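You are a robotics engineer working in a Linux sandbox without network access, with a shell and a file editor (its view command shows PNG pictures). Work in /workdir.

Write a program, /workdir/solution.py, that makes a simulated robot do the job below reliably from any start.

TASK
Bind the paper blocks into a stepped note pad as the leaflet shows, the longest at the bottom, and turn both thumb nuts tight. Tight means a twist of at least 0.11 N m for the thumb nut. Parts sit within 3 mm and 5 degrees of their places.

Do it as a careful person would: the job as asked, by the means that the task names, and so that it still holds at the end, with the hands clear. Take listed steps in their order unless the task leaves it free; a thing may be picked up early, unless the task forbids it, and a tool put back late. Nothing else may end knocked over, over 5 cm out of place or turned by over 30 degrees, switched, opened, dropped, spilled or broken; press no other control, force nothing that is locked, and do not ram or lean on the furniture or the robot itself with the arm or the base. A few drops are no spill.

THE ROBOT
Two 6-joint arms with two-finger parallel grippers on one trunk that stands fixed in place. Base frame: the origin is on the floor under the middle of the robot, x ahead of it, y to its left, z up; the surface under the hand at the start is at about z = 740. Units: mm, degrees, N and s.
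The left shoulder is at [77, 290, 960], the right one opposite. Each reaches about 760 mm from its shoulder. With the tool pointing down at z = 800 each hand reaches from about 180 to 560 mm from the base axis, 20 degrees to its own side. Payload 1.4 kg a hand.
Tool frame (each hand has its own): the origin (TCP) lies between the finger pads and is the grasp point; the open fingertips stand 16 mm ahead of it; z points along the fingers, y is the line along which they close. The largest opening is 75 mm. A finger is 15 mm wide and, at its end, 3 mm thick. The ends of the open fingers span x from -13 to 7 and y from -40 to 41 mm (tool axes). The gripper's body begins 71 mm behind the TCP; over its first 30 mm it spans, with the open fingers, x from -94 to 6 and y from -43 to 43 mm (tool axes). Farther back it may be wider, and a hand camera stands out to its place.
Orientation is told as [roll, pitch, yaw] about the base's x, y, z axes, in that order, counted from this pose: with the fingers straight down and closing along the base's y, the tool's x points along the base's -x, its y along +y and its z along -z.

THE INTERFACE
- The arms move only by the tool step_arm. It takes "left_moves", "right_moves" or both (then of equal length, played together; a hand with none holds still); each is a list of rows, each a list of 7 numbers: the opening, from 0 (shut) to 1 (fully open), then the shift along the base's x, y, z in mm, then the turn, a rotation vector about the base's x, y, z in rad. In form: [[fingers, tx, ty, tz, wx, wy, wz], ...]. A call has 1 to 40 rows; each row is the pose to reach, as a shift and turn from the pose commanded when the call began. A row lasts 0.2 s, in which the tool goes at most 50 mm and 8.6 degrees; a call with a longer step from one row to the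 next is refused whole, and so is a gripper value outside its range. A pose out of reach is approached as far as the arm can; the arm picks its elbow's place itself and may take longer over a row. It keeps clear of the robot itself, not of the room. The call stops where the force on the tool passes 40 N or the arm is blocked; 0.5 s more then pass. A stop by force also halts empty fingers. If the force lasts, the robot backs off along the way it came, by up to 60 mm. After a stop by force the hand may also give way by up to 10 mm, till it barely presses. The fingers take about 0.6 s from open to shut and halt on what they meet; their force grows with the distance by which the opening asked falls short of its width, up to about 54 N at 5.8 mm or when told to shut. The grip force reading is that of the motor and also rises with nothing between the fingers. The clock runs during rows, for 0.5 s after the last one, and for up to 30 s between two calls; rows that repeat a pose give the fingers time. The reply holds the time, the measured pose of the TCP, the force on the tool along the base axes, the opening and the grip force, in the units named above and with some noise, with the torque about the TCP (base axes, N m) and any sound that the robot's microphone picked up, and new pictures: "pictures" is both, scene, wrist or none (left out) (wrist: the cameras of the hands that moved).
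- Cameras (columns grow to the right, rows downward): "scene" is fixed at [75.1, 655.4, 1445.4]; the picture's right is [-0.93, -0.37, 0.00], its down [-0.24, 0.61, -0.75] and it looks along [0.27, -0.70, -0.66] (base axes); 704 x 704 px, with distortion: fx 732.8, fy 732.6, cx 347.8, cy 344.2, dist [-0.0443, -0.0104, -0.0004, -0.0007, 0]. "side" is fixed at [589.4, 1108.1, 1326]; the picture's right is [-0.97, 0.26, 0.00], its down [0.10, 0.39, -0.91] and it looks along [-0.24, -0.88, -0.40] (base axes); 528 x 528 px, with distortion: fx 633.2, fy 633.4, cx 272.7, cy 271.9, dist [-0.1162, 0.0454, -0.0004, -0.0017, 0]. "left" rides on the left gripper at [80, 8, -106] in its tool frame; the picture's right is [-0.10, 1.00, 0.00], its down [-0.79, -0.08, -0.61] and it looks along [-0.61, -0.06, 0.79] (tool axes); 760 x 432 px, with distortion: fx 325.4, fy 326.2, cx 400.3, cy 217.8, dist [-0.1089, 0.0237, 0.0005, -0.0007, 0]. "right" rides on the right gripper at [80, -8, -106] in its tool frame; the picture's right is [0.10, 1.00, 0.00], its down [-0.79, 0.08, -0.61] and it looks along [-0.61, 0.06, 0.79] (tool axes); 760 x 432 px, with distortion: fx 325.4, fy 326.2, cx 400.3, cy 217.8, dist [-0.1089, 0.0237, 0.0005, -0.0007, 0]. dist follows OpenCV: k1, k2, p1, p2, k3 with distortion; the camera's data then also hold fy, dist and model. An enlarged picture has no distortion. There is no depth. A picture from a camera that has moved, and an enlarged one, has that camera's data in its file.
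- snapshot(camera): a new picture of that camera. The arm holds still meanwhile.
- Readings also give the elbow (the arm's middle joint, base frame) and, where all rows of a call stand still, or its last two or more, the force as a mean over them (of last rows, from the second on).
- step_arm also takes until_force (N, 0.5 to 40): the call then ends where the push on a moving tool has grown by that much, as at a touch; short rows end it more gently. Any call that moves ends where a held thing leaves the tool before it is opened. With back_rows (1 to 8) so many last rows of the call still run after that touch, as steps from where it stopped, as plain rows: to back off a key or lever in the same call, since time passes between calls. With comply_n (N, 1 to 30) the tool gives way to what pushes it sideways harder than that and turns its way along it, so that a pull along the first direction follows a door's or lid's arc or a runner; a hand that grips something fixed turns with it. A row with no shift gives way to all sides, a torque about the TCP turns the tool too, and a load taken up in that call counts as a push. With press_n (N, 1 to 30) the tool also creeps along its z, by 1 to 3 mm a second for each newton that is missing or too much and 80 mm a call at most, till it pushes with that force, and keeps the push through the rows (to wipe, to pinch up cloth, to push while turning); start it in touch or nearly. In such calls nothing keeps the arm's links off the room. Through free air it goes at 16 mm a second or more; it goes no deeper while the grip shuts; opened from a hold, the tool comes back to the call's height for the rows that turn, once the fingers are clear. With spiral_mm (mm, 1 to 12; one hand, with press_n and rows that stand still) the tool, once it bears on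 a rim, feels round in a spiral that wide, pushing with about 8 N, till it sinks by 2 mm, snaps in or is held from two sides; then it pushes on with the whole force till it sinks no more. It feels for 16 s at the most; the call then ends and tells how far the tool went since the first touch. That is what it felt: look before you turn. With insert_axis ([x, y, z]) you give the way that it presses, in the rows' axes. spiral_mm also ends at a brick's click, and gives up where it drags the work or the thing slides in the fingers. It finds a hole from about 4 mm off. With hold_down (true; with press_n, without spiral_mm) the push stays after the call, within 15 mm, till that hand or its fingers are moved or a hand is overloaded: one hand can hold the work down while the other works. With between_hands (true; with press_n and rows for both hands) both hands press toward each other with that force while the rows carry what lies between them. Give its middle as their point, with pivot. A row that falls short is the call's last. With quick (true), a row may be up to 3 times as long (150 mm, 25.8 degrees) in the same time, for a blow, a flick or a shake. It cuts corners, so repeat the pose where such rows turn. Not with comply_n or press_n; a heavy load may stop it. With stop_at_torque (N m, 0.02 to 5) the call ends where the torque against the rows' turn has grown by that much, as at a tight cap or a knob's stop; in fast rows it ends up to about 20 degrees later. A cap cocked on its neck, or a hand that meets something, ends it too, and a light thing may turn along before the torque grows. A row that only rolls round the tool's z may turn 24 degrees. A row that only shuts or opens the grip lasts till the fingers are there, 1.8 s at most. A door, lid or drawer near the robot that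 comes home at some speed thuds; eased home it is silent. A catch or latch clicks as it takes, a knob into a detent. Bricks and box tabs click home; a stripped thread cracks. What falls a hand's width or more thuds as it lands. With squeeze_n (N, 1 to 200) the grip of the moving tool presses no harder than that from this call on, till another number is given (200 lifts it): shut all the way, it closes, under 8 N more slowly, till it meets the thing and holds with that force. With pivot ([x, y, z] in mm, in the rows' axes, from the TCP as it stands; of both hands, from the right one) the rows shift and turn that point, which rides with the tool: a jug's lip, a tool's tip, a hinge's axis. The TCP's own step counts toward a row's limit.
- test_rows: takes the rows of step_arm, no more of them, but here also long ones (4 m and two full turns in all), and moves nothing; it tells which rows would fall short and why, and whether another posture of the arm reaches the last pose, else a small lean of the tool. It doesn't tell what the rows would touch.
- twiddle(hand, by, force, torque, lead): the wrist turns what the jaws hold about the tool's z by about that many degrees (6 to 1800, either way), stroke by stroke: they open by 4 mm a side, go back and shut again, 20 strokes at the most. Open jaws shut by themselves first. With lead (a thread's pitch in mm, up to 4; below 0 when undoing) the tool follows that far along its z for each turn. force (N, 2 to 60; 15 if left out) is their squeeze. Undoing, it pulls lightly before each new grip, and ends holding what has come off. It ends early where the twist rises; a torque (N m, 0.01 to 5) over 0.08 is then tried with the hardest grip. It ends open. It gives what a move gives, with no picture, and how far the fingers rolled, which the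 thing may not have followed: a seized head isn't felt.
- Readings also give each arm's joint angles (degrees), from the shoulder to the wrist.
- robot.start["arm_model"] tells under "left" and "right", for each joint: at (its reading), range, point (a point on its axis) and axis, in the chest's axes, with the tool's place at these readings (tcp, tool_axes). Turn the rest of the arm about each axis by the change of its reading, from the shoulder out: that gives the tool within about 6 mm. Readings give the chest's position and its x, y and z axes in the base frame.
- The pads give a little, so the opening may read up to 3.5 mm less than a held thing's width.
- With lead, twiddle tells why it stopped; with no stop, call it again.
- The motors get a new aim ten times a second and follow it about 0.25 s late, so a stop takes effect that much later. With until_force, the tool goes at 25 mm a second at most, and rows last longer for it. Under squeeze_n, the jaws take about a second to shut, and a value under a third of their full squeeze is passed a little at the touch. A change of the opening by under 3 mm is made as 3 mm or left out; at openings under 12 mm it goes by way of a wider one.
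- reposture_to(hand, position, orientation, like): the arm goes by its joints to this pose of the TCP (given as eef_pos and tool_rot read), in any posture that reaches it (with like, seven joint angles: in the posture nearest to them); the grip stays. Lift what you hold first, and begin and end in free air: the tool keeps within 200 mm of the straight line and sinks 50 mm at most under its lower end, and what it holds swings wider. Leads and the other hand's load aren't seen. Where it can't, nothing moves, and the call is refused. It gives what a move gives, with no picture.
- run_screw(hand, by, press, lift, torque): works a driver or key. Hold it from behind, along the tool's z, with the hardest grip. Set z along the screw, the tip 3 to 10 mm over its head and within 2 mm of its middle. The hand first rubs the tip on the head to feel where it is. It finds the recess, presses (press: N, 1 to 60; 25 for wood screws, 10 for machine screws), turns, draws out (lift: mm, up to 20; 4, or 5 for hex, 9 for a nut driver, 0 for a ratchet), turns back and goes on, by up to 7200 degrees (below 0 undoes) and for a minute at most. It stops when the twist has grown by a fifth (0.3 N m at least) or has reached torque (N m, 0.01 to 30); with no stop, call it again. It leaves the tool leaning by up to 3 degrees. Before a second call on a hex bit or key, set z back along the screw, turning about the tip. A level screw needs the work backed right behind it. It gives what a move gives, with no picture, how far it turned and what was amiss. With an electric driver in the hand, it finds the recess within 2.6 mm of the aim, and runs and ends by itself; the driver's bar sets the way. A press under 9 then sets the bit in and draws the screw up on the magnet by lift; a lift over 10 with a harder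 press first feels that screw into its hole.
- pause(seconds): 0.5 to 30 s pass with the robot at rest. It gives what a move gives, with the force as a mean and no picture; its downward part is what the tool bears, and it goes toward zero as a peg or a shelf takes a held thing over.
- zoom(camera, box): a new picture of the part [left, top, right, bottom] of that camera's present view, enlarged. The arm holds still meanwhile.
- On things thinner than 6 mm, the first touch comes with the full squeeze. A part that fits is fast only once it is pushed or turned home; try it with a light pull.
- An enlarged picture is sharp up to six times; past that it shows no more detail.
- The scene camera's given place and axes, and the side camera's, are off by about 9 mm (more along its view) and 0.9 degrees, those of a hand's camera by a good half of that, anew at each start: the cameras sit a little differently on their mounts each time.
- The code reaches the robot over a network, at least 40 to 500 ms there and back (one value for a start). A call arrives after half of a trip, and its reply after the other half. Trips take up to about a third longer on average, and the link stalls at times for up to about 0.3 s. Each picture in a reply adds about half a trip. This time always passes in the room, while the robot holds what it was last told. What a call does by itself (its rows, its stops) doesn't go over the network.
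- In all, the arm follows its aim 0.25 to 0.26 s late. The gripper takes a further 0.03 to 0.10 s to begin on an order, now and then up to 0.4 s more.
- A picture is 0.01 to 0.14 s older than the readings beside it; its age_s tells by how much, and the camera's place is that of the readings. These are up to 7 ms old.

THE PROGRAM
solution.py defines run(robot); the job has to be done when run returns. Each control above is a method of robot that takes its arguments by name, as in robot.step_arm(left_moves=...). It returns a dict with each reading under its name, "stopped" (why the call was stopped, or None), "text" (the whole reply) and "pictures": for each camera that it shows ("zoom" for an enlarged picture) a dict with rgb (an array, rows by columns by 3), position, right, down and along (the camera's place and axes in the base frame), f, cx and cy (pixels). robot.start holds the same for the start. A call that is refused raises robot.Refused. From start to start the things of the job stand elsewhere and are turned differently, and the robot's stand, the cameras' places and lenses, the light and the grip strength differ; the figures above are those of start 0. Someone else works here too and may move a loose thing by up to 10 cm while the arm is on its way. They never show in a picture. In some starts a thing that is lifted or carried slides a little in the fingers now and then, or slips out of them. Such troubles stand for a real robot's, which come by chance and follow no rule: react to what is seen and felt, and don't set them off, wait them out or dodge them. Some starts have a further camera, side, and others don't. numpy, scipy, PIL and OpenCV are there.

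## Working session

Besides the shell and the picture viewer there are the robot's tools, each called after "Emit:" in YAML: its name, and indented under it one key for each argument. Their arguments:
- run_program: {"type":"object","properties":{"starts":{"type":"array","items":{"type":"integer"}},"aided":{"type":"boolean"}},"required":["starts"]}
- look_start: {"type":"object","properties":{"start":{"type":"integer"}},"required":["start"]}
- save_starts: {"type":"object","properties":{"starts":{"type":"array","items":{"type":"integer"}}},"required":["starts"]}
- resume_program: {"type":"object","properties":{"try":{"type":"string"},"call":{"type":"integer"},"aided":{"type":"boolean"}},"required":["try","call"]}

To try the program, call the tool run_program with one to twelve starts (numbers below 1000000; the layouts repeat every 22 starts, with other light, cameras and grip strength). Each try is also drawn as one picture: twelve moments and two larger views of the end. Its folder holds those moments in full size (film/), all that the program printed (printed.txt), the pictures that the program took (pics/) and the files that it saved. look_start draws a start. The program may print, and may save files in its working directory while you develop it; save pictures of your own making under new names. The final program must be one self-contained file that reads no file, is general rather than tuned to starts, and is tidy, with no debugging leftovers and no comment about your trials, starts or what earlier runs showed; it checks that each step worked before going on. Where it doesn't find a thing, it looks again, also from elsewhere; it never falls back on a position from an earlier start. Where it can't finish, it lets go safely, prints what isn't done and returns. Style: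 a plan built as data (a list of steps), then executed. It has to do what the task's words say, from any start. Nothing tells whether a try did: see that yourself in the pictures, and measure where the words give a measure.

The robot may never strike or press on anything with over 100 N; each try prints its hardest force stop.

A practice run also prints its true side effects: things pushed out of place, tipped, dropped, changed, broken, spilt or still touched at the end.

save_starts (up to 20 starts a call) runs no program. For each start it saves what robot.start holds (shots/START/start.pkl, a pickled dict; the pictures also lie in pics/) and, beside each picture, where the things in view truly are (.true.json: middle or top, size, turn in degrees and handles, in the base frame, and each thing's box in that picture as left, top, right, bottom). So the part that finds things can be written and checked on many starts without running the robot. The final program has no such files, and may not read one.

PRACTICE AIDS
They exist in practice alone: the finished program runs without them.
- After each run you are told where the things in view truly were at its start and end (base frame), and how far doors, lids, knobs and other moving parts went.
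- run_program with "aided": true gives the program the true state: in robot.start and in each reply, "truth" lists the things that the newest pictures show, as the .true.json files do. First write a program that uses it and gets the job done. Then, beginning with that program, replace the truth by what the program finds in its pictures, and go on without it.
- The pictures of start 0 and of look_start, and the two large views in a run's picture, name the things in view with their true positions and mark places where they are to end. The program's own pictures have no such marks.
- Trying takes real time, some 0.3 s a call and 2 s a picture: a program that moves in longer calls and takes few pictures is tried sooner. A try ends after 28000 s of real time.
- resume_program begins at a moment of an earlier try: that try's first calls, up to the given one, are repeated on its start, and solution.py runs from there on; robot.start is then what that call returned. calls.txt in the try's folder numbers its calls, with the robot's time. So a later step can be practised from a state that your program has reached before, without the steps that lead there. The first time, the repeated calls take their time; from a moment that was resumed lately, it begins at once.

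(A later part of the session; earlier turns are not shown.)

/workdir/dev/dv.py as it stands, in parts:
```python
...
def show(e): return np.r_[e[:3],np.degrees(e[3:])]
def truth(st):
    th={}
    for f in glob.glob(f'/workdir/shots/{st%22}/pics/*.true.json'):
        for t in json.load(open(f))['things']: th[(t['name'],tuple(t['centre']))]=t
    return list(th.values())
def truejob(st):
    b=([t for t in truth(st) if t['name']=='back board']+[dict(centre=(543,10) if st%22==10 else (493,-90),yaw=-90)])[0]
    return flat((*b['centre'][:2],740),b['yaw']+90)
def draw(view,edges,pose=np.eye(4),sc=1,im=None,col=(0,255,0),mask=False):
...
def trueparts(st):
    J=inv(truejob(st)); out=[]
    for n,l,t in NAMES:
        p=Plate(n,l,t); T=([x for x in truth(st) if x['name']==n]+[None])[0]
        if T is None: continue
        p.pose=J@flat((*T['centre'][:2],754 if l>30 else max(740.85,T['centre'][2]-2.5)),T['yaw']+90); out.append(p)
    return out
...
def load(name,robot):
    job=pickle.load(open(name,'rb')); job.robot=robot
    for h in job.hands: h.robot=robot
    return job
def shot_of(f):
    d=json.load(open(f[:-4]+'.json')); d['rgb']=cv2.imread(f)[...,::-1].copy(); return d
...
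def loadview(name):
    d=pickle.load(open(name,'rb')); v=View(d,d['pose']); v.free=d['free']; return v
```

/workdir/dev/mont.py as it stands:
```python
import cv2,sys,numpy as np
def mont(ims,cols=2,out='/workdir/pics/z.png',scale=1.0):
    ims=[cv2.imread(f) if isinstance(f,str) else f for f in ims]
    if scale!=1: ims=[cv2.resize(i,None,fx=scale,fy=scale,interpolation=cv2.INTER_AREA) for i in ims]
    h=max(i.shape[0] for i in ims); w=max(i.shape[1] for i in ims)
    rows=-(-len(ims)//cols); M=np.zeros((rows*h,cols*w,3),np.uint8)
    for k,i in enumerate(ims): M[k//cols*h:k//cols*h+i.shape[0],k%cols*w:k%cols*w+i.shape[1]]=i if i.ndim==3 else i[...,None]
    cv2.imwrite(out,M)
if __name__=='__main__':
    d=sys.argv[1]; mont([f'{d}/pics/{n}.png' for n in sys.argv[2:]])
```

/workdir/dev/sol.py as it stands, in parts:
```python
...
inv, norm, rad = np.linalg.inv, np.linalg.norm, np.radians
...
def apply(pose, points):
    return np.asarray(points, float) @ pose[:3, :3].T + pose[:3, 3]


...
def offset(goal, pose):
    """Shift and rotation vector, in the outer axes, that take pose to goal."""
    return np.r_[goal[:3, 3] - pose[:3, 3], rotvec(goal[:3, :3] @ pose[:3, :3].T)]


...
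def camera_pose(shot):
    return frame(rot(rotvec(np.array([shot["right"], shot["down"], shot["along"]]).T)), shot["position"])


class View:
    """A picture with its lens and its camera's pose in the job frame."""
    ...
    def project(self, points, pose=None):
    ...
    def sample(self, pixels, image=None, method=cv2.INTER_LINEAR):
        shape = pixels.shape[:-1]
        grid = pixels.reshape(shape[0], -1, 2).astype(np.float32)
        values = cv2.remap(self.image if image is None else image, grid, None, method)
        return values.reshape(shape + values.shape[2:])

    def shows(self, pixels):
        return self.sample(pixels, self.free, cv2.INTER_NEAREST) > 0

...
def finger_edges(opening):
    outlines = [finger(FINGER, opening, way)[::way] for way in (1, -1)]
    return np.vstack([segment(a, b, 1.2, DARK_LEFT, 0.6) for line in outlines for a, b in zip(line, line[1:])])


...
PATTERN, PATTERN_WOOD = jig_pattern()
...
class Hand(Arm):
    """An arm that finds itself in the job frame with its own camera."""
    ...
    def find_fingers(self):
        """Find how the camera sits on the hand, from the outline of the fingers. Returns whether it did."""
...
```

Emit:
run_program:
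  starts: [2,6,7,8,9,10,11,12,16,17,18,21]

```text
start 2: the program ran to its end; ended at 34 s after 20 calls; force stops 0; side effects: none; picture: runs/030_start2/film.png
truly, at the start (base frame, mm): purple paper block middle [522.0, 63.0, 755.0], turned -89.0 degrees; blue paper block middle [526.0, -225.0, 755.0], turned -91.0 degrees; teal paper block middle [530.0, -145.0, 755.0], turned -89.0 degrees; green paper block middle [534.0, 146.0, 755.0], turned -91.0 degrees; yellow paper block middle [538.0, -309.0, 755.0], turned -89.0 degrees; orange paper block middle [385.0, 65.0, 755.0], turned -91.0 degrees; red paper block middle [389.0, -226.0, 755.0], turned -89.0 degrees; pink paper block middle [552.0, 235.0, 755.0], turned -92.0 degrees; front cover middle [397.0, 146.0, 755.0], turned -89.0 degrees; binding bar middle [340.0, -136.0, 750.0], turned -25.0 degrees; thumb nut middle [381.0, -38.0, 747.0], turned -160.0 degrees; thumb nut middle [337.0, -37.0, 747.0], turned 76.0 degrees; back board middle [493.0, -40.0, 763.0], turned -90.0 degrees; green tape roll middle [455.0, 350.0, 747.0], turned -90.0 degrees; blue tape roll middle [390.0, 425.0, 747.0], turned -90.0 degrees; red tape roll middle [552.0, 350.0, 747.0], turned -90.0 degrees
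truly, at the end (base frame, mm): purple paper block middle [522.0, 63.0, 755.0], turned -89.0 degrees; blue paper block middle [526.0, -225.0, 755.0], turned -91.0 degrees; teal paper block middle [530.0, -145.0, 755.0], turned -89.0 degrees; green paper block middle [534.0, 146.0, 755.0], turned -91.0 degrees; yellow paper block middle [538.0, -309.0, 755.0], turned -89.0 degrees; orange paper block middle [385.0, 65.0, 755.0], turned -91.0 degrees; red paper block middle [389.0, -226.0, 755.0], turned -89.0 degrees; pink paper block middle [552.0, 235.0, 755.0], turned -92.0 degrees; front cover middle [397.0, 146.0, 755.0], turned -89.0 degrees; binding bar middle [340.0, -136.0, 750.0], turned -25.0 degrees; thumb nut middle [381.0, -38.0, 747.0], turned -160.0 degrees; thumb nut middle [337.0, -37.0, 747.0], turned 76.0 degrees; back board middle [493.0, -40.0, 763.0], turned -90.0 degrees; green tape roll middle [455.0, 350.0, 747.0], turned -90.0 degrees; red tape roll middle [552.0, 350.0, 747.0], turned -90.0 degrees; blue tape roll middle [390.0, 425.0, 747.0], turned -90.0 degrees

start 6: the program ran to its end; ended at 40 s after 20 calls; force stops 0; side effects: none; picture: runs/030_start6/film.png
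truly, at the start (base frame, mm): purple paper block middle [572.0, 163.0, 755.0], turned -89.0 degrees; blue paper block middle [576.0, -125.0, 755.0], turned -91.0 degrees; teal paper block middle [580.0, -45.0, 755.0], turned -89.0 degrees; green paper block middle [584.0, 246.0, 755.0], turned -91.0 degrees; yellow paper block middle [588.0, -209.0, 755.0], turned -89.0 degrees; orange paper block middle [435.0, 165.0, 755.0], turned -91.0 degrees; red paper block middle [439.0, -126.0, 755.0], turned -89.0 degrees; pink paper block middle [600.0, 328.0, 755.0], turned -91.0 degrees; front cover middle [447.0, 246.0, 755.0], turned -89.0 degrees; binding bar middle [405.0, -193.0, 754.0], turned -2.0 degrees; thumb nut middle [389.0, 91.0, 747.0], turned -117.0 degrees; thumb nut middle [377.0, 27.0, 747.0], turned 143.0 degrees; back board middle [543.0, 60.0, 763.0], turned -90.0 degrees; green tape roll middle [505.0, 450.0, 747.0], turned -90.0 degrees; blue tape roll middle [440.0, 525.0, 747.0], turned -90.0 degrees; red tape roll middle [602.0, 450.0, 747.0], turned -90.0 degrees
truly, at the end (base frame, mm): purple paper block middle [572.0, 163.0, 755.0], turned -89.0 degrees; blue paper block middle [576.0, -125.0, 755.0], turned -91.0 degrees; teal paper block middle [580.0, -45.0, 755.0], turned -89.0 degrees; green paper block middle [584.0, 246.0, 755.0], turned -91.0 degrees; yellow paper block middle [588.0, -209.0, 755.0], turned -89.0 degrees; orange paper block middle [435.0, 165.0, 755.0], turned -91.0 degrees; red paper block middle [439.0, -126.0, 755.0], turned -89.0 degrees; pink paper block middle [600.0, 328.0, 755.0], turned -91.0 degrees; front cover middle [447.0, 246.0, 755.0], turned -89.0 degrees; binding bar middle [405.0, -193.0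, 754.0], turned -2.0 degrees; thumb nut middle [389.0, 91.0, 747.0], turned -117.0 degrees; thumb nut middle [377.0, 27.0, 747.0], turned 143.0 degrees; back board middle [543.0, 60.0, 763.0], turned -90.0 degrees; green tape roll middle [505.0, 450.0, 747.0], turned -90.0 degrees; red tape roll middle [602.0, 450.0, 747.0], turned -90.0 degrees; blue tape roll middle [440.0, 525.0, 747.0], turned -90.0 degrees

start 7: the program ran to its end; ended at 30 s after 20 calls; force stops 0; side effects: none; picture: runs/030_start7/film.png
truly, at the start (base frame, mm): purple paper block middle [522.0, 163.0, 755.0], turned -89.0 degrees; blue paper block middle [526.0, -125.0, 755.0], turned -91.0 degrees; teal paper block middle [530.0, -45.0, 755.0], turned -89.0 degrees; green paper block middle [534.0, 246.0, 755.0], turned -91.0 degrees; yellow paper block middle [538.0, -209.0, 755.0], turned -89.0 degrees; orange paper block middle [385.0, 165.0, 755.0], turned -91.0 degrees; red paper block middle [389.0, -126.0, 755.0], turned -89.0 degrees; pink paper block middle [550.0, 328.0, 755.0], turned -91.0 degrees; front cover middle [397.0, 246.0, 755.0], turned -89.0 degrees; binding bar middle [439.0, -166.0, 752.0], turned -120.0 degrees; thumb nut middle [364.0, 37.0, 747.0], turned -18.0 degrees; thumb nut middle [363.0, 77.0, 747.0], turned -178.0 degrees; back board middle [493.0, 60.0, 763.0], turned -90.0 degrees; leaflet middle [691.0, 73.0, 873.0], turned -90.0 degrees; green tape roll middle [455.0, 450.0, 747.0], turned -90.0 degrees
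truly, at the end (base frame, mm): purple paper block middle [522.0, 163.0, 755.0], turned -89.0 degrees; blue paper block middle [526.0, -125.0, 755.0], turned -91.0 degrees; teal paper block middle [530.0, -45.0, 755.0], turned -89.0 degrees; green paper block middle [534.0, 246.0, 755.0], turned -91.0 degrees; yellow paper block middle [538.0, -209.0, 755.0], turned -89.0 degrees; orange paper block middle [385.0, 165.0, 755.0], turned -91.0 degrees; red paper block middle [389.0, -126.0, 755.0], turned -89.0 degrees; pink paper block middle [550.0, 328.0, 755.0], turned -91.0 degrees; front cover middle [397.0, 246.0, 755.0], turned -89.0 degrees; binding bar middle [439.0, -166.0, 752.0], turned -120.0 degrees; thumb nut middle [364.0, 37.0, 747.0], turned -18.0 degrees; thumb nut middle [363.0, 77.0, 747.0], turned -178.0 degrees; back board middle [493.0, 60.0, 763.0], turned -90.0 degrees; green tape roll middle [455.0, 450.0, 747.0], turned -90.0 degrees; red tape roll middle [552.0, 450.0, 747.0], turned -90.0 degrees; blue tape roll middle [390.0, 525.0, 747.0], turned -90.0 degrees

start 8: the program ran to its end; ended at 39 s after 20 calls; force stops 0; side effects: none; picture: runs/030_start8/film.png
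truly, at the start (base frame, mm): purple paper block middle [520.0, 166.0, 755.0], turned -87.0 degrees; blue paper block middle [526.0, -125.0, 755.0], turned -91.0 degrees; teal paper block middle [530.0, -45.0, 755.0], turned -89.0 degrees; green paper block middle [534.0, 246.0, 755.0], turned -91.0 degrees; yellow paper block middle [543.0, -207.0, 755.0], turned -85.0 degrees; orange paper block middle [385.0, 165.0, 755.0], turned -91.0 degrees; red paper block middle [389.0, -126.0, 755.0], turned -89.0 degrees; pink paper block middle [550.0, 328.0, 755.0], turned -91.0 degrees; front cover middle [396.0, 257.0, 755.0], turned -88.0 degrees; binding bar middle [386.0, -196.0, 746.0], turned -98.0 degrees; thumb nut middle [310.0, 39.0, 747.0], turned -78.0 degrees; thumb nut middle [372.0, 98.0, 747.0], turned -163.0 degrees; back board middle [493.0, 60.0, 763.0], turned -90.0 degrees; green tape roll middle [455.0, 450.0, 747.0], turned -90.0 degrees; leaflet middle [691.0, 60.0, 873.0], turned -90.0 degrees; red tape roll middle [552.0, 450.0, 747.0], turned -90.0 degrees
truly, at the end (base frame, mm): purple paper block middle [520.0, 166.0, 755.0], turned -87.0 degrees; blue paper block middle [526.0, -125.0, 755.0], turned -91.0 degrees; teal paper block middle [530.0, -45.0, 755.0], turned -89.0 degrees; green paper block middle [534.0, 246.0, 755.0], turned -91.0 degrees; yellow paper block middle [543.0, -207.0, 755.0], turned -85.0 degrees; orange paper block middle [385.0, 165.0, 755.0], turned -91.0 degrees; red paper block middle [389.0, -126.0, 755.0], turned -89.0 degrees; pink paper block middle [550.0, 328.0, 755.0], turned -91.0 degrees; front cover middle [396.0, 257.0, 755.0], turned -88.0 degrees; binding bar middle [386.0, -196.0,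 746.0], turned -98.0 degrees; thumb nut middle [310.0, 39.0, 747.0], turned -78.0 degrees; thumb nut middle [372.0, 98.0, 747.0], turned -163.0 degrees; back board middle [493.0, 60.0, 763.0], turned -90.0 degrees; green tape roll middle [455.0, 450.0, 747.0], turned -90.0 degrees; red tape roll middle [552.0, 450.0, 747.0], turned -90.0 degrees; blue tape roll middle [390.0, 525.0, 747.0], turned -90.0 degrees

start 9: the program ran to its end; ended at 36 s after 20 calls; force stops 0; side effects: none; picture: runs/030_start9/film.png
truly, at the start (base frame, mm): purple paper block middle [522.0, 163.0, 755.0], turned -89.0 degrees; blue paper block middle [526.0, -125.0, 755.0], turned -91.0 degrees; teal paper block middle [530.0, -45.0, 755.0], turned -89.0 degrees; green paper block middle [534.0, 246.0, 755.0], turned -91.0 degrees; yellow paper block middle [538.0, -209.0, 755.0], turned -89.0 degrees; orange paper block middle [385.0, 165.0, 755.0], turned -91.0 degrees; red paper block middle [392.0, -135.0, 755.0], turned -89.0 degrees; pink paper block middle [550.0, 328.0, 755.0], turned -91.0 degrees; front cover middle [397.0, 246.0, 755.0], turned -89.0 degrees; binding bar middle [500.0, -168.0, 754.0], turned -1.0 degrees; thumb nut middle [385.0, 84.0, 747.0], turned -143.0 degrees; thumb nut middle [329.0, 48.0, 747.0], turned 58.0 degrees; back board middle [493.0, 60.0, 763.0], turned -90.0 degrees; green tape roll middle [455.0, 450.0, 747.0], turned -90.0 degrees; leaflet middle [691.0, 60.0, 873.0], turned -90.0 degrees
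truly, at the end (base frame, mm): purple paper block middle [522.0, 163.0, 755.0], turned -89.0 degrees; blue paper block middle [526.0, -125.0, 755.0], turned -91.0 degrees; teal paper block middle [530.0, -45.0, 755.0], turned -89.0 degrees; green paper block middle [534.0, 246.0, 755.0], turned -91.0 degrees; yellow paper block middle [538.0, -209.0, 755.0], turned -89.0 degrees; orange paper block middle [385.0, 165.0, 755.0], turned -91.0 degrees; red paper block middle [392.0, -135.0, 755.0], turned -89.0 degrees; pink paper block middle [550.0, 328.0, 755.0], turned -91.0 degrees; front cover middle [397.0, 246.0, 755.0], turned -89.0 degrees; binding bar middle [500.0, -168.0, 754.0], turned -1.0 degrees; thumb nut middle [385.0, 84.0, 747.0], turned -143.0 degrees; thumb nut middle [329.0, 48.0, 747.0], turned 58.0 degrees; back board middle [493.0, 60.0, 763.0], turned -90.0 degrees; green tape roll middle [455.0, 450.0, 747.0], turned -90.0 degrees; red tape roll middle [552.0, 450.0, 747.0], turned -90.0 degrees; blue tape roll middle [390.0, 525.0, 747.0], turned -90.0 degrees

start 10: the program ran to its end; ended at 40 s after 20 calls; force stops 0; side effects: none; picture: runs/030_start10/film.png
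truly, at the start (base frame, mm): purple paper block middle [572.0, 113.0, 755.0], turned -89.0 degrees; blue paper block middle [569.0, -179.0, 755.0], turned -94.0 degrees; teal paper block middle [580.0, -95.0, 755.0], turned -89.0 degrees; green paper block middle [584.0, 196.0, 755.0], turned -91.0 degrees; yellow paper block middle [588.0, -259.0, 755.0], turned -89.0 degrees; orange paper block middle [435.0, 115.0, 755.0], turned -91.0 degrees; red paper block middle [439.0, -176.0, 755.0], turned -89.0 degrees; pink paper block middle [600.0, 278.0, 755.0], turned -91.0 degrees; front cover middle [447.0, 196.0, 755.0], turned -89.0 degrees; binding bar middle [501.0, -370.0, 742.0], turned 144.0 degrees; thumb nut middle [358.0, -92.0, 747.0], turned -88.0 degrees; thumb nut middle [385.0, -35.0, 747.0], turned -89.0 degrees; blue tape roll middle [440.0, 475.0, 747.0], turned -90.0 degrees; yellow tape roll middle [445.0, 565.0, 747.0], turned -90.0 degrees; wooden core middle [529.0, 472.0, 761.0], turned -90.0 degrees; wooden core middle [529.0, 548.0, 761.0], turned -90.0 degrees
truly, at the end (base frame, mm): purple paper block middle [572.0, 113.0, 755.0], turned -89.0 degrees; blue paper block middle [569.0, -179.0, 755.0], turned -94.0 degrees; teal paper block middle [580.0, -95.0, 755.0], turned -89.0 degrees; green paper block middle [584.0, 196.0, 755.0], turned -91.0 degrees; yellow paper block middle [588.0, -259.0, 755.0], turned -89.0 degrees; orange paper block middle [435.0, 115.0, 755.0], turned -91.0 degrees; red paper block middle [439.0, -176.0, 755.0], turned -89.0 degrees; pink paper block middle [600.0, 278.0, 755.0], turned -91.0 degrees; front cover middle [447.0, 196.0, 755.0], turned -89.0 degrees; binding bar middle [501.0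, -370.0, 742.0], turned 144.0 degrees; thumb nut middle [358.0, -92.0, 747.0], turned -88.0 degrees; thumb nut middle [385.0, -35.0, 747.0], turned -89.0 degrees; back board middle [543.0, 10.0, 763.0], turned -90.0 degrees; green tape roll middle [505.0, 400.0, 747.0], turned -90.0 degrees; red tape roll middle [602.0, 400.0, 747.0], turned -90.0 degrees; blue tape roll middle [440.0, 475.0, 747.0], turned -90.0 degrees

start 11: the program ran to its end; ended at 41 s after 20 calls; force stops 0; side effects: none; picture: runs/030_start11/film.png
truly, at the start (base frame, mm): purple paper block middle [522.0, 63.0, 755.0], turned -89.0 degrees; blue paper block middle [526.0, -225.0, 755.0], turned -91.0 degrees; teal paper block middle [530.0, -145.0, 755.0], turned -89.0 degrees; green paper block middle [534.0, 146.0, 755.0], turned -91.0 degrees; yellow paper block middle [538.0, -309.0, 755.0], turned -89.0 degrees; orange paper block middle [385.0, 65.0, 755.0], turned -91.0 degrees; red paper block middle [389.0, -226.0, 755.0], turned -89.0 degrees; pink paper block middle [550.0, 228.0, 755.0], turned -91.0 degrees; front cover middle [397.0, 146.0, 755.0], turned -89.0 degrees; binding bar middle [535.0, -358.0, 752.0], turned -127.0 degrees; thumb nut middle [469.0, 14.0, 747.0], turned -5.0 degrees; thumb nut middle [358.0, -24.0, 747.0], turned -31.0 degrees; back board middle [493.0, -40.0, 763.0], turned -90.0 degrees; green tape roll middle [455.0, 350.0, 747.0], turned -90.0 degrees; blue tape roll middle [390.0, 425.0, 747.0], turned -90.0 degrees; leaflet middle [691.0, -40.0, 873.0], turned -90.0 degrees
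truly, at the end (base frame, mm): purple paper block middle [522.0, 63.0, 755.0], turned -89.0 degrees; blue paper block middle [526.0, -225.0, 755.0], turned -91.0 degrees; teal paper block middle [530.0, -145.0, 755.0], turned -89.0 degrees; green paper block middle [534.0, 146.0, 755.0], turned -91.0 degrees; yellow paper block middle [538.0, -309.0, 755.0], turned -89.0 degrees; orange paper block middle [385.0, 65.0, 755.0], turned -91.0 degrees; red paper block middle [389.0, -226.0, 755.0], turned -89.0 degrees; pink paper block middle [550.0, 228.0, 755.0], turned -91.0 degrees; front cover middle [397.0, 146.0, 755.0], turned -89.0 degrees; binding bar middle [535.0, -358.0, 752.0], turned -127.0 degrees; thumb nut middle [469.0, 14.0, 747.0], turned -5.0 degrees; thumb nut middle [358.0, -24.0, 747.0], turned -31.0 degrees; back board middle [493.0, -40.0, 763.0], turned -90.0 degrees; green tape roll middle [455.0, 350.0, 747.0], turned -90.0 degrees; red tape roll middle [552.0, 350.0, 747.0], turned -90.0 degrees; blue tape roll middle [390.0, 425.0, 747.0], turned -90.0 degrees

start 12: the program ran to its end; ended at 35 s after 20 calls; force stops 0; side effects: none; picture: runs/030_start12/film.png
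truly, at the start (base frame, mm): purple paper block middle [522.0, 113.0, 755.0], turned -89.0 degrees; blue paper block middle [526.0, -175.0, 755.0], turned -91.0 degrees; teal paper block middle [530.0, -95.0, 755.0], turned -89.0 degrees; green paper block middle [534.0, 196.0, 755.0], turned -91.0 degrees; yellow paper block middle [538.0, -259.0, 755.0], turned -89.0 degrees; orange paper block middle [385.0, 115.0, 755.0], turned -91.0 degrees; red paper block middle [390.0, -170.0, 755.0], turned -90.0 degrees; pink paper block middle [551.0, 273.0, 755.0], turned -91.0 degrees; front cover middle [397.0, 196.0, 755.0], turned -89.0 degrees; binding bar middle [493.0, -72.0, 759.0], turned 117.0 degrees; thumb nut middle [328.0, -38.0, 747.0], turned -79.0 degrees; thumb nut middle [379.0, -28.0, 747.0], turned 140.0 degrees; back board middle [493.0, 10.0, 763.0], turned -90.0 degrees; green tape roll middle [455.0, 400.0, 747.0], turned -90.0 degrees; leaflet middle [691.0, 10.0, 873.0], turned -90.0 degrees; blue tape roll middle [390.0, 475.0, 747.0], turned -90.0 degrees
truly, at the end (base frame, mm): purple paper block middle [522.0, 113.0, 755.0], turned -89.0 degrees; blue paper block middle [526.0, -175.0, 755.0], turned -91.0 degrees; teal paper block middle [530.0, -95.0, 755.0], turned -89.0 degrees; green paper block middle [534.0, 196.0, 755.0], turned -91.0 degrees; yellow paper block middle [538.0, -259.0, 755.0], turned -89.0 degrees; orange paper block middle [385.0, 115.0, 755.0], turned -91.0 degrees; red paper block middle [390.0, -170.0, 755.0], turned -90.0 degrees; pink paper block middle [551.0, 273.0, 755.0], turned -91.0 degrees; front cover middle [397.0, 196.0, 755.0], turned -89.0 degrees; binding bar middle [493.0, -72.0,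 759.0], turned 117.0 degrees; thumb nut middle [328.0, -38.0, 747.0], turned -79.0 degrees; thumb nut middle [379.0, -28.0, 747.0], turned 140.0 degrees; back board middle [493.0, 10.0, 763.0], turned -90.0 degrees; green tape roll middle [455.0, 400.0, 747.0], turned -90.0 degrees; red tape roll middle [552.0, 400.0, 747.0], turned -90.0 degrees; blue tape roll middle [390.0, 475.0, 747.0], turned -90.0 degrees

start 16: the program ran to its end; ended at 36 s after 20 calls; force stops 0; side effects: none; picture: runs/030_start16/film.png
truly, at the start (base frame, mm): purple paper block middle [522.0, 113.0, 755.0], turned -89.0 degrees; blue paper block middle [526.0, -175.0, 755.0], turned -91.0 degrees; teal paper block middle [530.0, -95.0, 755.0], turned -89.0 degrees; green paper block middle [522.0, 189.0, 755.0], turned -92.0 degrees; yellow paper block middle [538.0, -259.0, 755.0], turned -89.0 degrees; orange paper block middle [385.0, 115.0, 755.0], turned -91.0 degrees; red paper block middle [390.0, -192.0, 755.0], turned -89.0 degrees; pink paper block middle [551.0, 286.0, 755.0], turned -91.0 degrees; front cover middle [397.0, 196.0, 755.0], turned -89.0 degrees; binding bar middle [512.0, -276.0, 759.0], turned 111.0 degrees; thumb nut middle [357.0, -26.0, 747.0], turned -134.0 degrees; thumb nut middle [330.0, 52.0, 747.0], turned 44.0 degrees; back board middle [493.0, 10.0, 763.0], turned -90.0 degrees; green tape roll middle [455.0, 400.0, 747.0], turned -90.0 degrees; red tape roll middle [552.0, 400.0, 747.0], turned -90.0 degrees; blue tape roll middle [390.0, 475.0, 747.0], turned -90.0 degrees
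truly, at the end (base frame, mm): purple paper block middle [522.0, 113.0, 755.0], turned -89.0 degrees; blue paper block middle [526.0, -175.0, 755.0], turned -91.0 degrees; teal paper block middle [530.0, -95.0, 755.0], turned -89.0 degrees; green paper block middle [522.0, 189.0, 755.0], turned -92.0 degrees; yellow paper block middle [538.0, -259.0, 755.0], turned -89.0 degrees; orange paper block middle [385.0, 115.0, 755.0], turned -91.0 degrees; red paper block middle [390.0, -192.0, 755.0], turned -89.0 degrees; pink paper block middle [551.0, 286.0, 755.0], turned -91.0 degrees; front cover middle [397.0, 196.0, 755.0], turned -89.0 degrees; binding bar middle [512.0, -276.0, 759.0], turned 111.0 degrees; thumb nut middle [357.0, -26.0, 747.0], turned -134.0 degrees; thumb nut middle [330.0, 52.0, 747.0], turned 44.0 degrees; back board middle [493.0, 10.0, 763.0], turned -90.0 degrees; green tape roll middle [455.0, 400.0, 747.0], turned -90.0 degrees; red tape roll middle [552.0, 400.0, 747.0], turned -90.0 degrees; blue tape roll middle [390.0, 475.0, 747.0], turned -90.0 degrees

start 17: the program ran to its end; ended at 34 s after 20 calls; force stops 0; side effects: none; picture: runs/030_start17/film.png
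truly, at the start (base frame, mm): purple paper block middle [522.0, 13.0, 755.0], turned -89.0 degrees; blue paper block middle [522.0, -283.0, 755.0], turned -87.0 degrees; teal paper block middle [530.0, -195.0, 755.0], turned -89.0 degrees; green paper block middle [534.0, 96.0, 755.0], turned -91.0 degrees; yellow paper block middle [538.0, -359.0, 755.0], turned -89.0 degrees; orange paper block middle [385.0, 15.0, 755.0], turned -91.0 degrees; red paper block middle [389.0, -276.0, 755.0], turned -89.0 degrees; pink paper block middle [550.0, 178.0, 755.0], turned -91.0 degrees; front cover middle [397.0, 96.0, 755.0], turned -89.0 degrees; binding bar middle [369.0, -105.0, 742.0], turned 129.0 degrees; thumb nut middle [350.0, -116.0, 747.0], turned 41.0 degrees; thumb nut middle [311.0, -14.0, 747.0], turned 44.0 degrees; yellow tape roll middle [395.0, 465.0, 747.0], turned -90.0 degrees; wooden core middle [479.0, 448.0, 761.0], turned -90.0 degrees; blue tape roll middle [390.0, 375.0, 747.0], turned -90.0 degrees; wooden core middle [479.0, 372.0, 761.0], turned -90.0 degrees
truly, at the end (base frame, mm): purple paper block middle [522.0, 13.0, 755.0], turned -89.0 degrees; blue paper block middle [522.0, -283.0, 755.0], turned -87.0 degrees; teal paper block middle [530.0, -195.0, 755.0], turned -89.0 degrees; green paper block middle [534.0, 96.0, 755.0], turned -91.0 degrees; yellow paper block middle [538.0, -359.0, 755.0], turned -89.0 degrees; orange paper block middle [385.0, 15.0, 755.0], turned -91.0 degrees; red paper block middle [389.0, -276.0, 755.0], turned -89.0 degrees; pink paper block middle [550.0, 178.0, 755.0], turned -91.0 degrees; front cover middle [397.0, 96.0, 755.0], turned -89.0 degrees; binding bar middle [369.0, -105.0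, 742.0], turned 129.0 degrees; thumb nut middle [350.0, -116.0, 747.0], turned 41.0 degrees; thumb nut middle [311.0, -14.0, 747.0], turned 44.0 degrees; back board middle [493.0, -90.0, 763.0], turned -90.0 degrees; green tape roll middle [455.0, 300.0, 747.0], turned -90.0 degrees; red tape roll middle [552.0, 300.0, 747.0], turned -90.0 degrees; blue tape roll middle [390.0, 375.0, 747.0], turned -90.0 degrees

start 18: the program ran to its end; ended at 35 s after 20 calls; force stops 0; side effects: none; picture: runs/030_start18/film.png
truly, at the start (base frame, mm): purple paper block middle [470.0, 114.0, 755.0], turned -90.0 degrees; blue paper block middle [476.0, -175.0, 755.0], turned -91.0 degrees; teal paper block middle [480.0, -95.0, 755.0], turned -89.0 degrees; green paper block middle [484.0, 196.0, 755.0], turned -91.0 degrees; yellow paper block middle [488.0, -259.0, 755.0], turned -89.0 degrees; orange paper block middle [335.0, 115.0, 755.0], turned -91.0 degrees; red paper block middle [339.0, -156.0, 755.0], turned -87.0 degrees; pink paper block middle [500.0, 278.0, 755.0], turned -91.0 degrees; front cover middle [346.0, 203.0, 755.0], turned -89.0 degrees; binding bar middle [291.0, 183.0, 745.0], turned 103.0 degrees; thumb nut middle [280.0, 9.0, 747.0], turned 52.0 degrees; thumb nut middle [267.0, -53.0, 747.0], turned 164.0 degrees; back board middle [443.0, 10.0, 763.0], turned -90.0 degrees; green tape roll middle [405.0, 400.0, 747.0], turned -90.0 degrees; red tape roll middle [502.0, 400.0, 747.0], turned -90.0 degrees; blue tape roll middle [340.0, 475.0, 747.0], turned -90.0 degrees
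truly, at the end (base frame, mm): purple paper block middle [470.0, 114.0, 755.0], turned -90.0 degrees; blue paper block middle [476.0, -175.0, 755.0], turned -91.0 degrees; teal paper block middle [480.0, -95.0, 755.0], turned -89.0 degrees; green paper block middle [484.0, 196.0, 755.0], turned -91.0 degrees; yellow paper block middle [488.0, -259.0, 755.0], turned -89.0 degrees; orange paper block middle [335.0, 115.0, 755.0], turned -91.0 degrees; red paper block middle [339.0, -156.0, 755.0], turned -87.0 degrees; pink paper block middle [500.0, 278.0, 755.0], turned -91.0 degrees; front cover middle [346.0, 203.0, 755.0], turned -89.0 degrees; binding bar middle [291.0, 183.0, 745.0], turned 103.0 degrees; thumb nut middle [280.0, 9.0, 747.0], turned 52.0 degrees; thumb nut middle [267.0, -53.0, 747.0], turned 164.0 degrees; back board middle [443.0, 10.0, 763.0], turned -90.0 degrees; green tape roll middle [405.0, 400.0, 747.0], turned -90.0 degrees; red tape roll middle [502.0, 400.0, 747.0], turned -90.0 degrees; blue tape roll middle [340.0, 475.0, 747.0], turned -90.0 degrees

start 21: the program ran to its end; ended at 33 s after 20 calls; force stops 0; side effects: none; picture: runs/030_start21/film.png
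truly, at the start (base frame, mm): purple paper block middle [522.0, 113.0, 755.0], turned -89.0 degrees; blue paper block middle [526.0, -175.0, 755.0], turned -91.0 degrees; teal paper block middle [530.0, -95.0, 755.0], turned -89.0 degrees; green paper block middle [534.0, 196.0, 755.0], turned -91.0 degrees; yellow paper block middle [538.0, -259.0, 755.0], turned -89.0 degrees; orange paper block middle [385.0, 115.0, 755.0], turned -91.0 degrees; red paper block middle [389.0, -176.0, 755.0], turned -89.0 degrees; pink paper block middle [549.0, 276.0, 755.0], turned -90.0 degrees; front cover middle [397.0, 196.0, 755.0], turned -89.0 degrees; binding bar middle [349.0, -53.0, 751.0], turned -59.0 degrees; thumb nut middle [389.0, 34.0, 747.0], turned 54.0 degrees; thumb nut middle [345.0, 39.0, 747.0], turned -155.0 degrees; back board middle [493.0, 10.0, 763.0], turned -90.0 degrees; green tape roll middle [455.0, 400.0, 747.0], turned -90.0 degrees; leaflet middle [691.0, 10.0, 873.0], turned -90.0 degrees; blue tape roll middle [390.0, 475.0, 747.0], turned -90.0 degrees
truly, at the end (base frame, mm): purple paper block middle [522.0, 113.0, 755.0], turned -89.0 degrees; blue paper block middle [526.0, -175.0, 755.0], turned -91.0 degrees; teal paper block middle [530.0, -95.0, 755.0], turned -89.0 degrees; green paper block middle [534.0, 196.0, 755.0], turned -91.0 degrees; yellow paper block middle [538.0, -259.0, 755.0], turned -89.0 degrees; orange paper block middle [385.0, 115.0, 755.0], turned -91.0 degrees; red paper block middle [389.0, -176.0, 755.0], turned -89.0 degrees; pink paper block middle [549.0, 276.0, 755.0], turned -90.0 degrees; front cover middle [397.0, 196.0, 755.0], turned -89.0 degrees; binding bar middle [349.0, -53.0, 751.0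], turned -59.0 degrees; thumb nut middle [389.0, 34.0, 747.0], turned 54.0 degrees; thumb nut middle [345.0, 39.0, 747.0], turned -155.0 degrees; back board middle [493.0, 10.0, 763.0], turned -90.0 degrees; green tape roll middle [455.0, 400.0, 747.0], turned -90.0 degrees; red tape roll middle [552.0, 400.0, 747.0], turned -90.0 degrees; blue tape roll middle [390.0, 475.0, 747.0], turned -90.0 degrees
```

```bash
cd /workdir; for d in runs/030_start*; do echo -n "$(basename $d) "; grep -E "^(fingers|look|noview)" $d/log.txt | awk '{printf "%s%s ", substr($1,1,1), $NF}'; echo; done; ls views | wc -l
cat > dev/c1.py <<'E'
from dv import *
# colour statistics: log chroma relative to rack wood / mat
import collections
D=collections.defaultdict(list)
def lc(c): c=np.log(c+6); return np.stack([c[...,0]-c[...,1],c[...,2]-c[...,1],c.mean(-1)],-1)
for f in sorted(glob.glob('/workdir/views/*.pkl')):
    st=int(os.path.basename(f).split('_')[0]); v=loadview(f); P=trueparts(st)
    def col(pts):
        px=v.project(pts); ok=v.shows(px)
        return lc(v.sample(px[ok][None])[0]) if ok.sum()>8 else None
    w=col(PATTERN[(PATTERN_WOOD>0)&(PATTERN[:,2]>0)&(abs(PATTERN[:,1])>68)]); m=col(PATTERN[PATTERN_WOOD==0])
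    w0=np.median(w,0); m0=np.median(m,0); D['wood'].append(w0); D['mat'].append(m0); D['mat-wood'].append(m0-w0)
    for p in P:
        g=np.array([(x,y,p.thickness) for x in np.linspace(-.4,.4,8)*p.length for y in np.linspace(-14,14,5)])
        if p.name=='front cover':
            c=col(apply(p.pose,g[g[:,0]>12])); l=col(apply(p.pose,g[(g[:,0]>-24)&(g[:,0]<2)]))
            if l is not None: D['label'].append(np.percentile(l,50,0)-w0)
        else: c=col(apply(p.pose,g))
        if c is not None: D[p.name].append(np.median(c,0)-w0); D['raw '+p.name].append(np.median(c,0))
    for t in truth(st):
        if t['name']=='thumb nut':
            q=apply(inv(truejob(st)),np.r_[t['centre'][:2],755.5]); c=col(q+np.array([(x,y,0) for x in(-4,-1,1,4) for y in(-4,-1,1,4)]))
            if c is not None: D['nut'].append(np.median(c,0)-w0)
    c=col(np.array([(x,y,8) for x in range(-60,40,10) for y in(-15,0,15)]))
    if c is not None: D['board'].append(np.median(c,0)-w0)
for k,a in D.items():
    if k.startswith('raw'): continue
    a=np.array(a); print('%-20s'%k,len(a),np.median(a,0),'lo',np.percentile(a,3,0),'hi',np.percentile(a,97,0))
E
python3 dev/c1.py
```

```text
030_start10 f0.72 l0.56 f0.59 l0.57 l0.59 l0.52 l0.54 l0.56 
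030_start11 f0.74 l0.57 f0.60 l0.56 l0.58 l0.48 l0.55 l0.57 
030_start12 f0.74 l0.53 f0.61 l0.58 l0.58 l0.51 l0.52 l0.54 
030_start16 f0.73 l0.58 f0.57 l0.55 l0.54 l0.48 l0.56 l0.57 
030_start17 f0.67 l0.55 f0.74 l0.41 l0.54 l0.49 l0.53 l0.55 
030_start18 f0.74 l0.58 f0.59 l0.58 l0.58 l0.47 l0.53 l0.57 
030_start2 f0.68 l0.49 f0.59 l0.59 l0.57 l0.50 l0.48 l0.51 
030_start21 f0.66 l0.54 f0.74 l0.55 l0.56 l0.48 l0.52 l0.54 
030_start6 f0.70 l0.54 f0.65 l0.51 l0.52 l0.48 l0.53 l0.54 
030_start7 f0.72 l0.59 f0.56 l0.59 l0.59 l0.48 l0.57 l0.58 
030_start8 f0.73 l0.58 f0.67 l0.59 l0.59 l0.51 l0.56 l0.57 
030_start9 f0.68 l0.55 f0.69 l0.54 l0.55 l0.47 l0.53 l0.55 
56
wood                 56 [ 0.14 -0.23  4.77] lo [ 0.09 -0.3   4.61] hi [ 0.2  -0.15  4.97]
mat                  56 [-0.06  0.12  4.44] lo [-0.1   0.04  4.29] hi [0.02 0.2  4.67]
mat-wood             56 [-0.2   0.35 -0.32] lo [-0.23  0.3  -0.4 ] hi [-0.16  0.36 -0.24]
purple paper block   56 [0.08 0.7  0.01] lo [ 0.04  0.59 -1.01] hi [0.12 0.75 0.12]
blue paper block     56 [-0.42  0.64 -0.09] lo [-0.44  0.54 -1.  ] hi [-0.35  0.68 -0.01]
teal paper block     56 [-0.73  0.3  -0.04] lo [-0.76  0.28 -0.1 ] hi [-0.7   0.32  0.02]
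green paper block    56 [-0.51 -0.04 -0.01] lo [-0.54 -0.07 -0.12] hi [-0.48 -0.02  0.07]
yellow paper block   43 [-0.   -0.44  0.18] lo [-0.02 -0.54 -0.94] hi [ 0.09 -0.42  0.23]
orange paper block   45 [ 0.31 -0.26  0.08] lo [ 0.26 -0.3  -0.97] hi [ 0.39 -0.24  0.18]
red paper block      32 [ 0.58  0.2  -0.16] lo [ 0.56  0.15 -0.78] hi [ 0.59  0.21 -0.11]
label                28 [-0.14  0.24  0.67] lo [-0.17  0.14 -0.08] hi [-0.08  0.27  0.78]
front cover          32 [ 0.08 -0.11  0.12] lo [ 0.06 -0.17 -0.64] hi [ 0.14 -0.1   0.2 ]
nut                  60 [ 0.09 -0.55 -0.43] lo [ 0.01 -0.59 -0.71] hi [ 0.12 -0.5   0.29]
board                52 [ 0.25 -0.22 -0.3 ] lo [ 0.22 -0.26 -0.34] hi [ 0.27 -0.18 -0.23]
pink paper block     42 [0.19 0.39 0.41] lo [0.15 0.36 0.38] hi [0.22 0.4  0.49]
binding bar          37 [ 0.14 -0.16  0.04] lo [ 0.07 -0.2  -0.93] hi [0.17 0.01 0.3 ]
```

```bash
cd /workdir; ls runs/030_start7/pics | head -20; cat > dev/f1.py <<'E'
from dv import *
QUIET[0]=False
ims=[]
for st,name in ((7,'right'),(16,'right'),(17,'right'),(2,'left')):
    class R: start=pickle.load(open(f'/workdir/shots/{st}/start.pkl','rb'))
    fs=sorted(f for f in glob.glob(f'/workdir/runs/030_start{st}/pics/*.png') if '000_' not in f)
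    k=[i for i,f in enumerate(fs) if f.endswith(name+'.png')][0]
    h=Hand(R,name); h.snapshot=lambda:shot_of(fs[k]); h.enlarge=lambda *a:shot_of(fs[k+1]); m=h.mount.copy()
    h.find_fingers(); print(show(offset(h.mount,m)))
    a,b=shot_of(fs[k]),shot_of(fs[k+1])
    ims+=[draw(View(a,h.mount),finger_edges(75)),draw(View(b,h.mount@inv(camera_pose(a))@camera_pose(b)),finger_edges(75))]
mont(ims)
E
python3 dev/f1.py
```

```text
000_left.json
000_left.png
000_right.json
000_right.png
000_scene.json
000_scene.png
000_side.json
000_side.png
005_left.json
005_left.png
006_zoom.json
006_zoom.png
008_left.json
008_left.png
012_right.json
012_right.png
013_zoom.json
013_zoom.png
014_right.json
014_right.png
fingers   right 0.56
[-0.64 -4.09 -5.78 -0.11  0.61 -0.28]
fingers   right 0.57
[10.19 -7.26 -5.37 -0.38  0.35 -0.64]
fingers   right 0.74
[-8.73  6.5   2.85 -0.22  0.1  -0.06]
fingers   left 0.68
[ 5.6  -1.26 -0.2   0.4  -0.09 -0.31]
```

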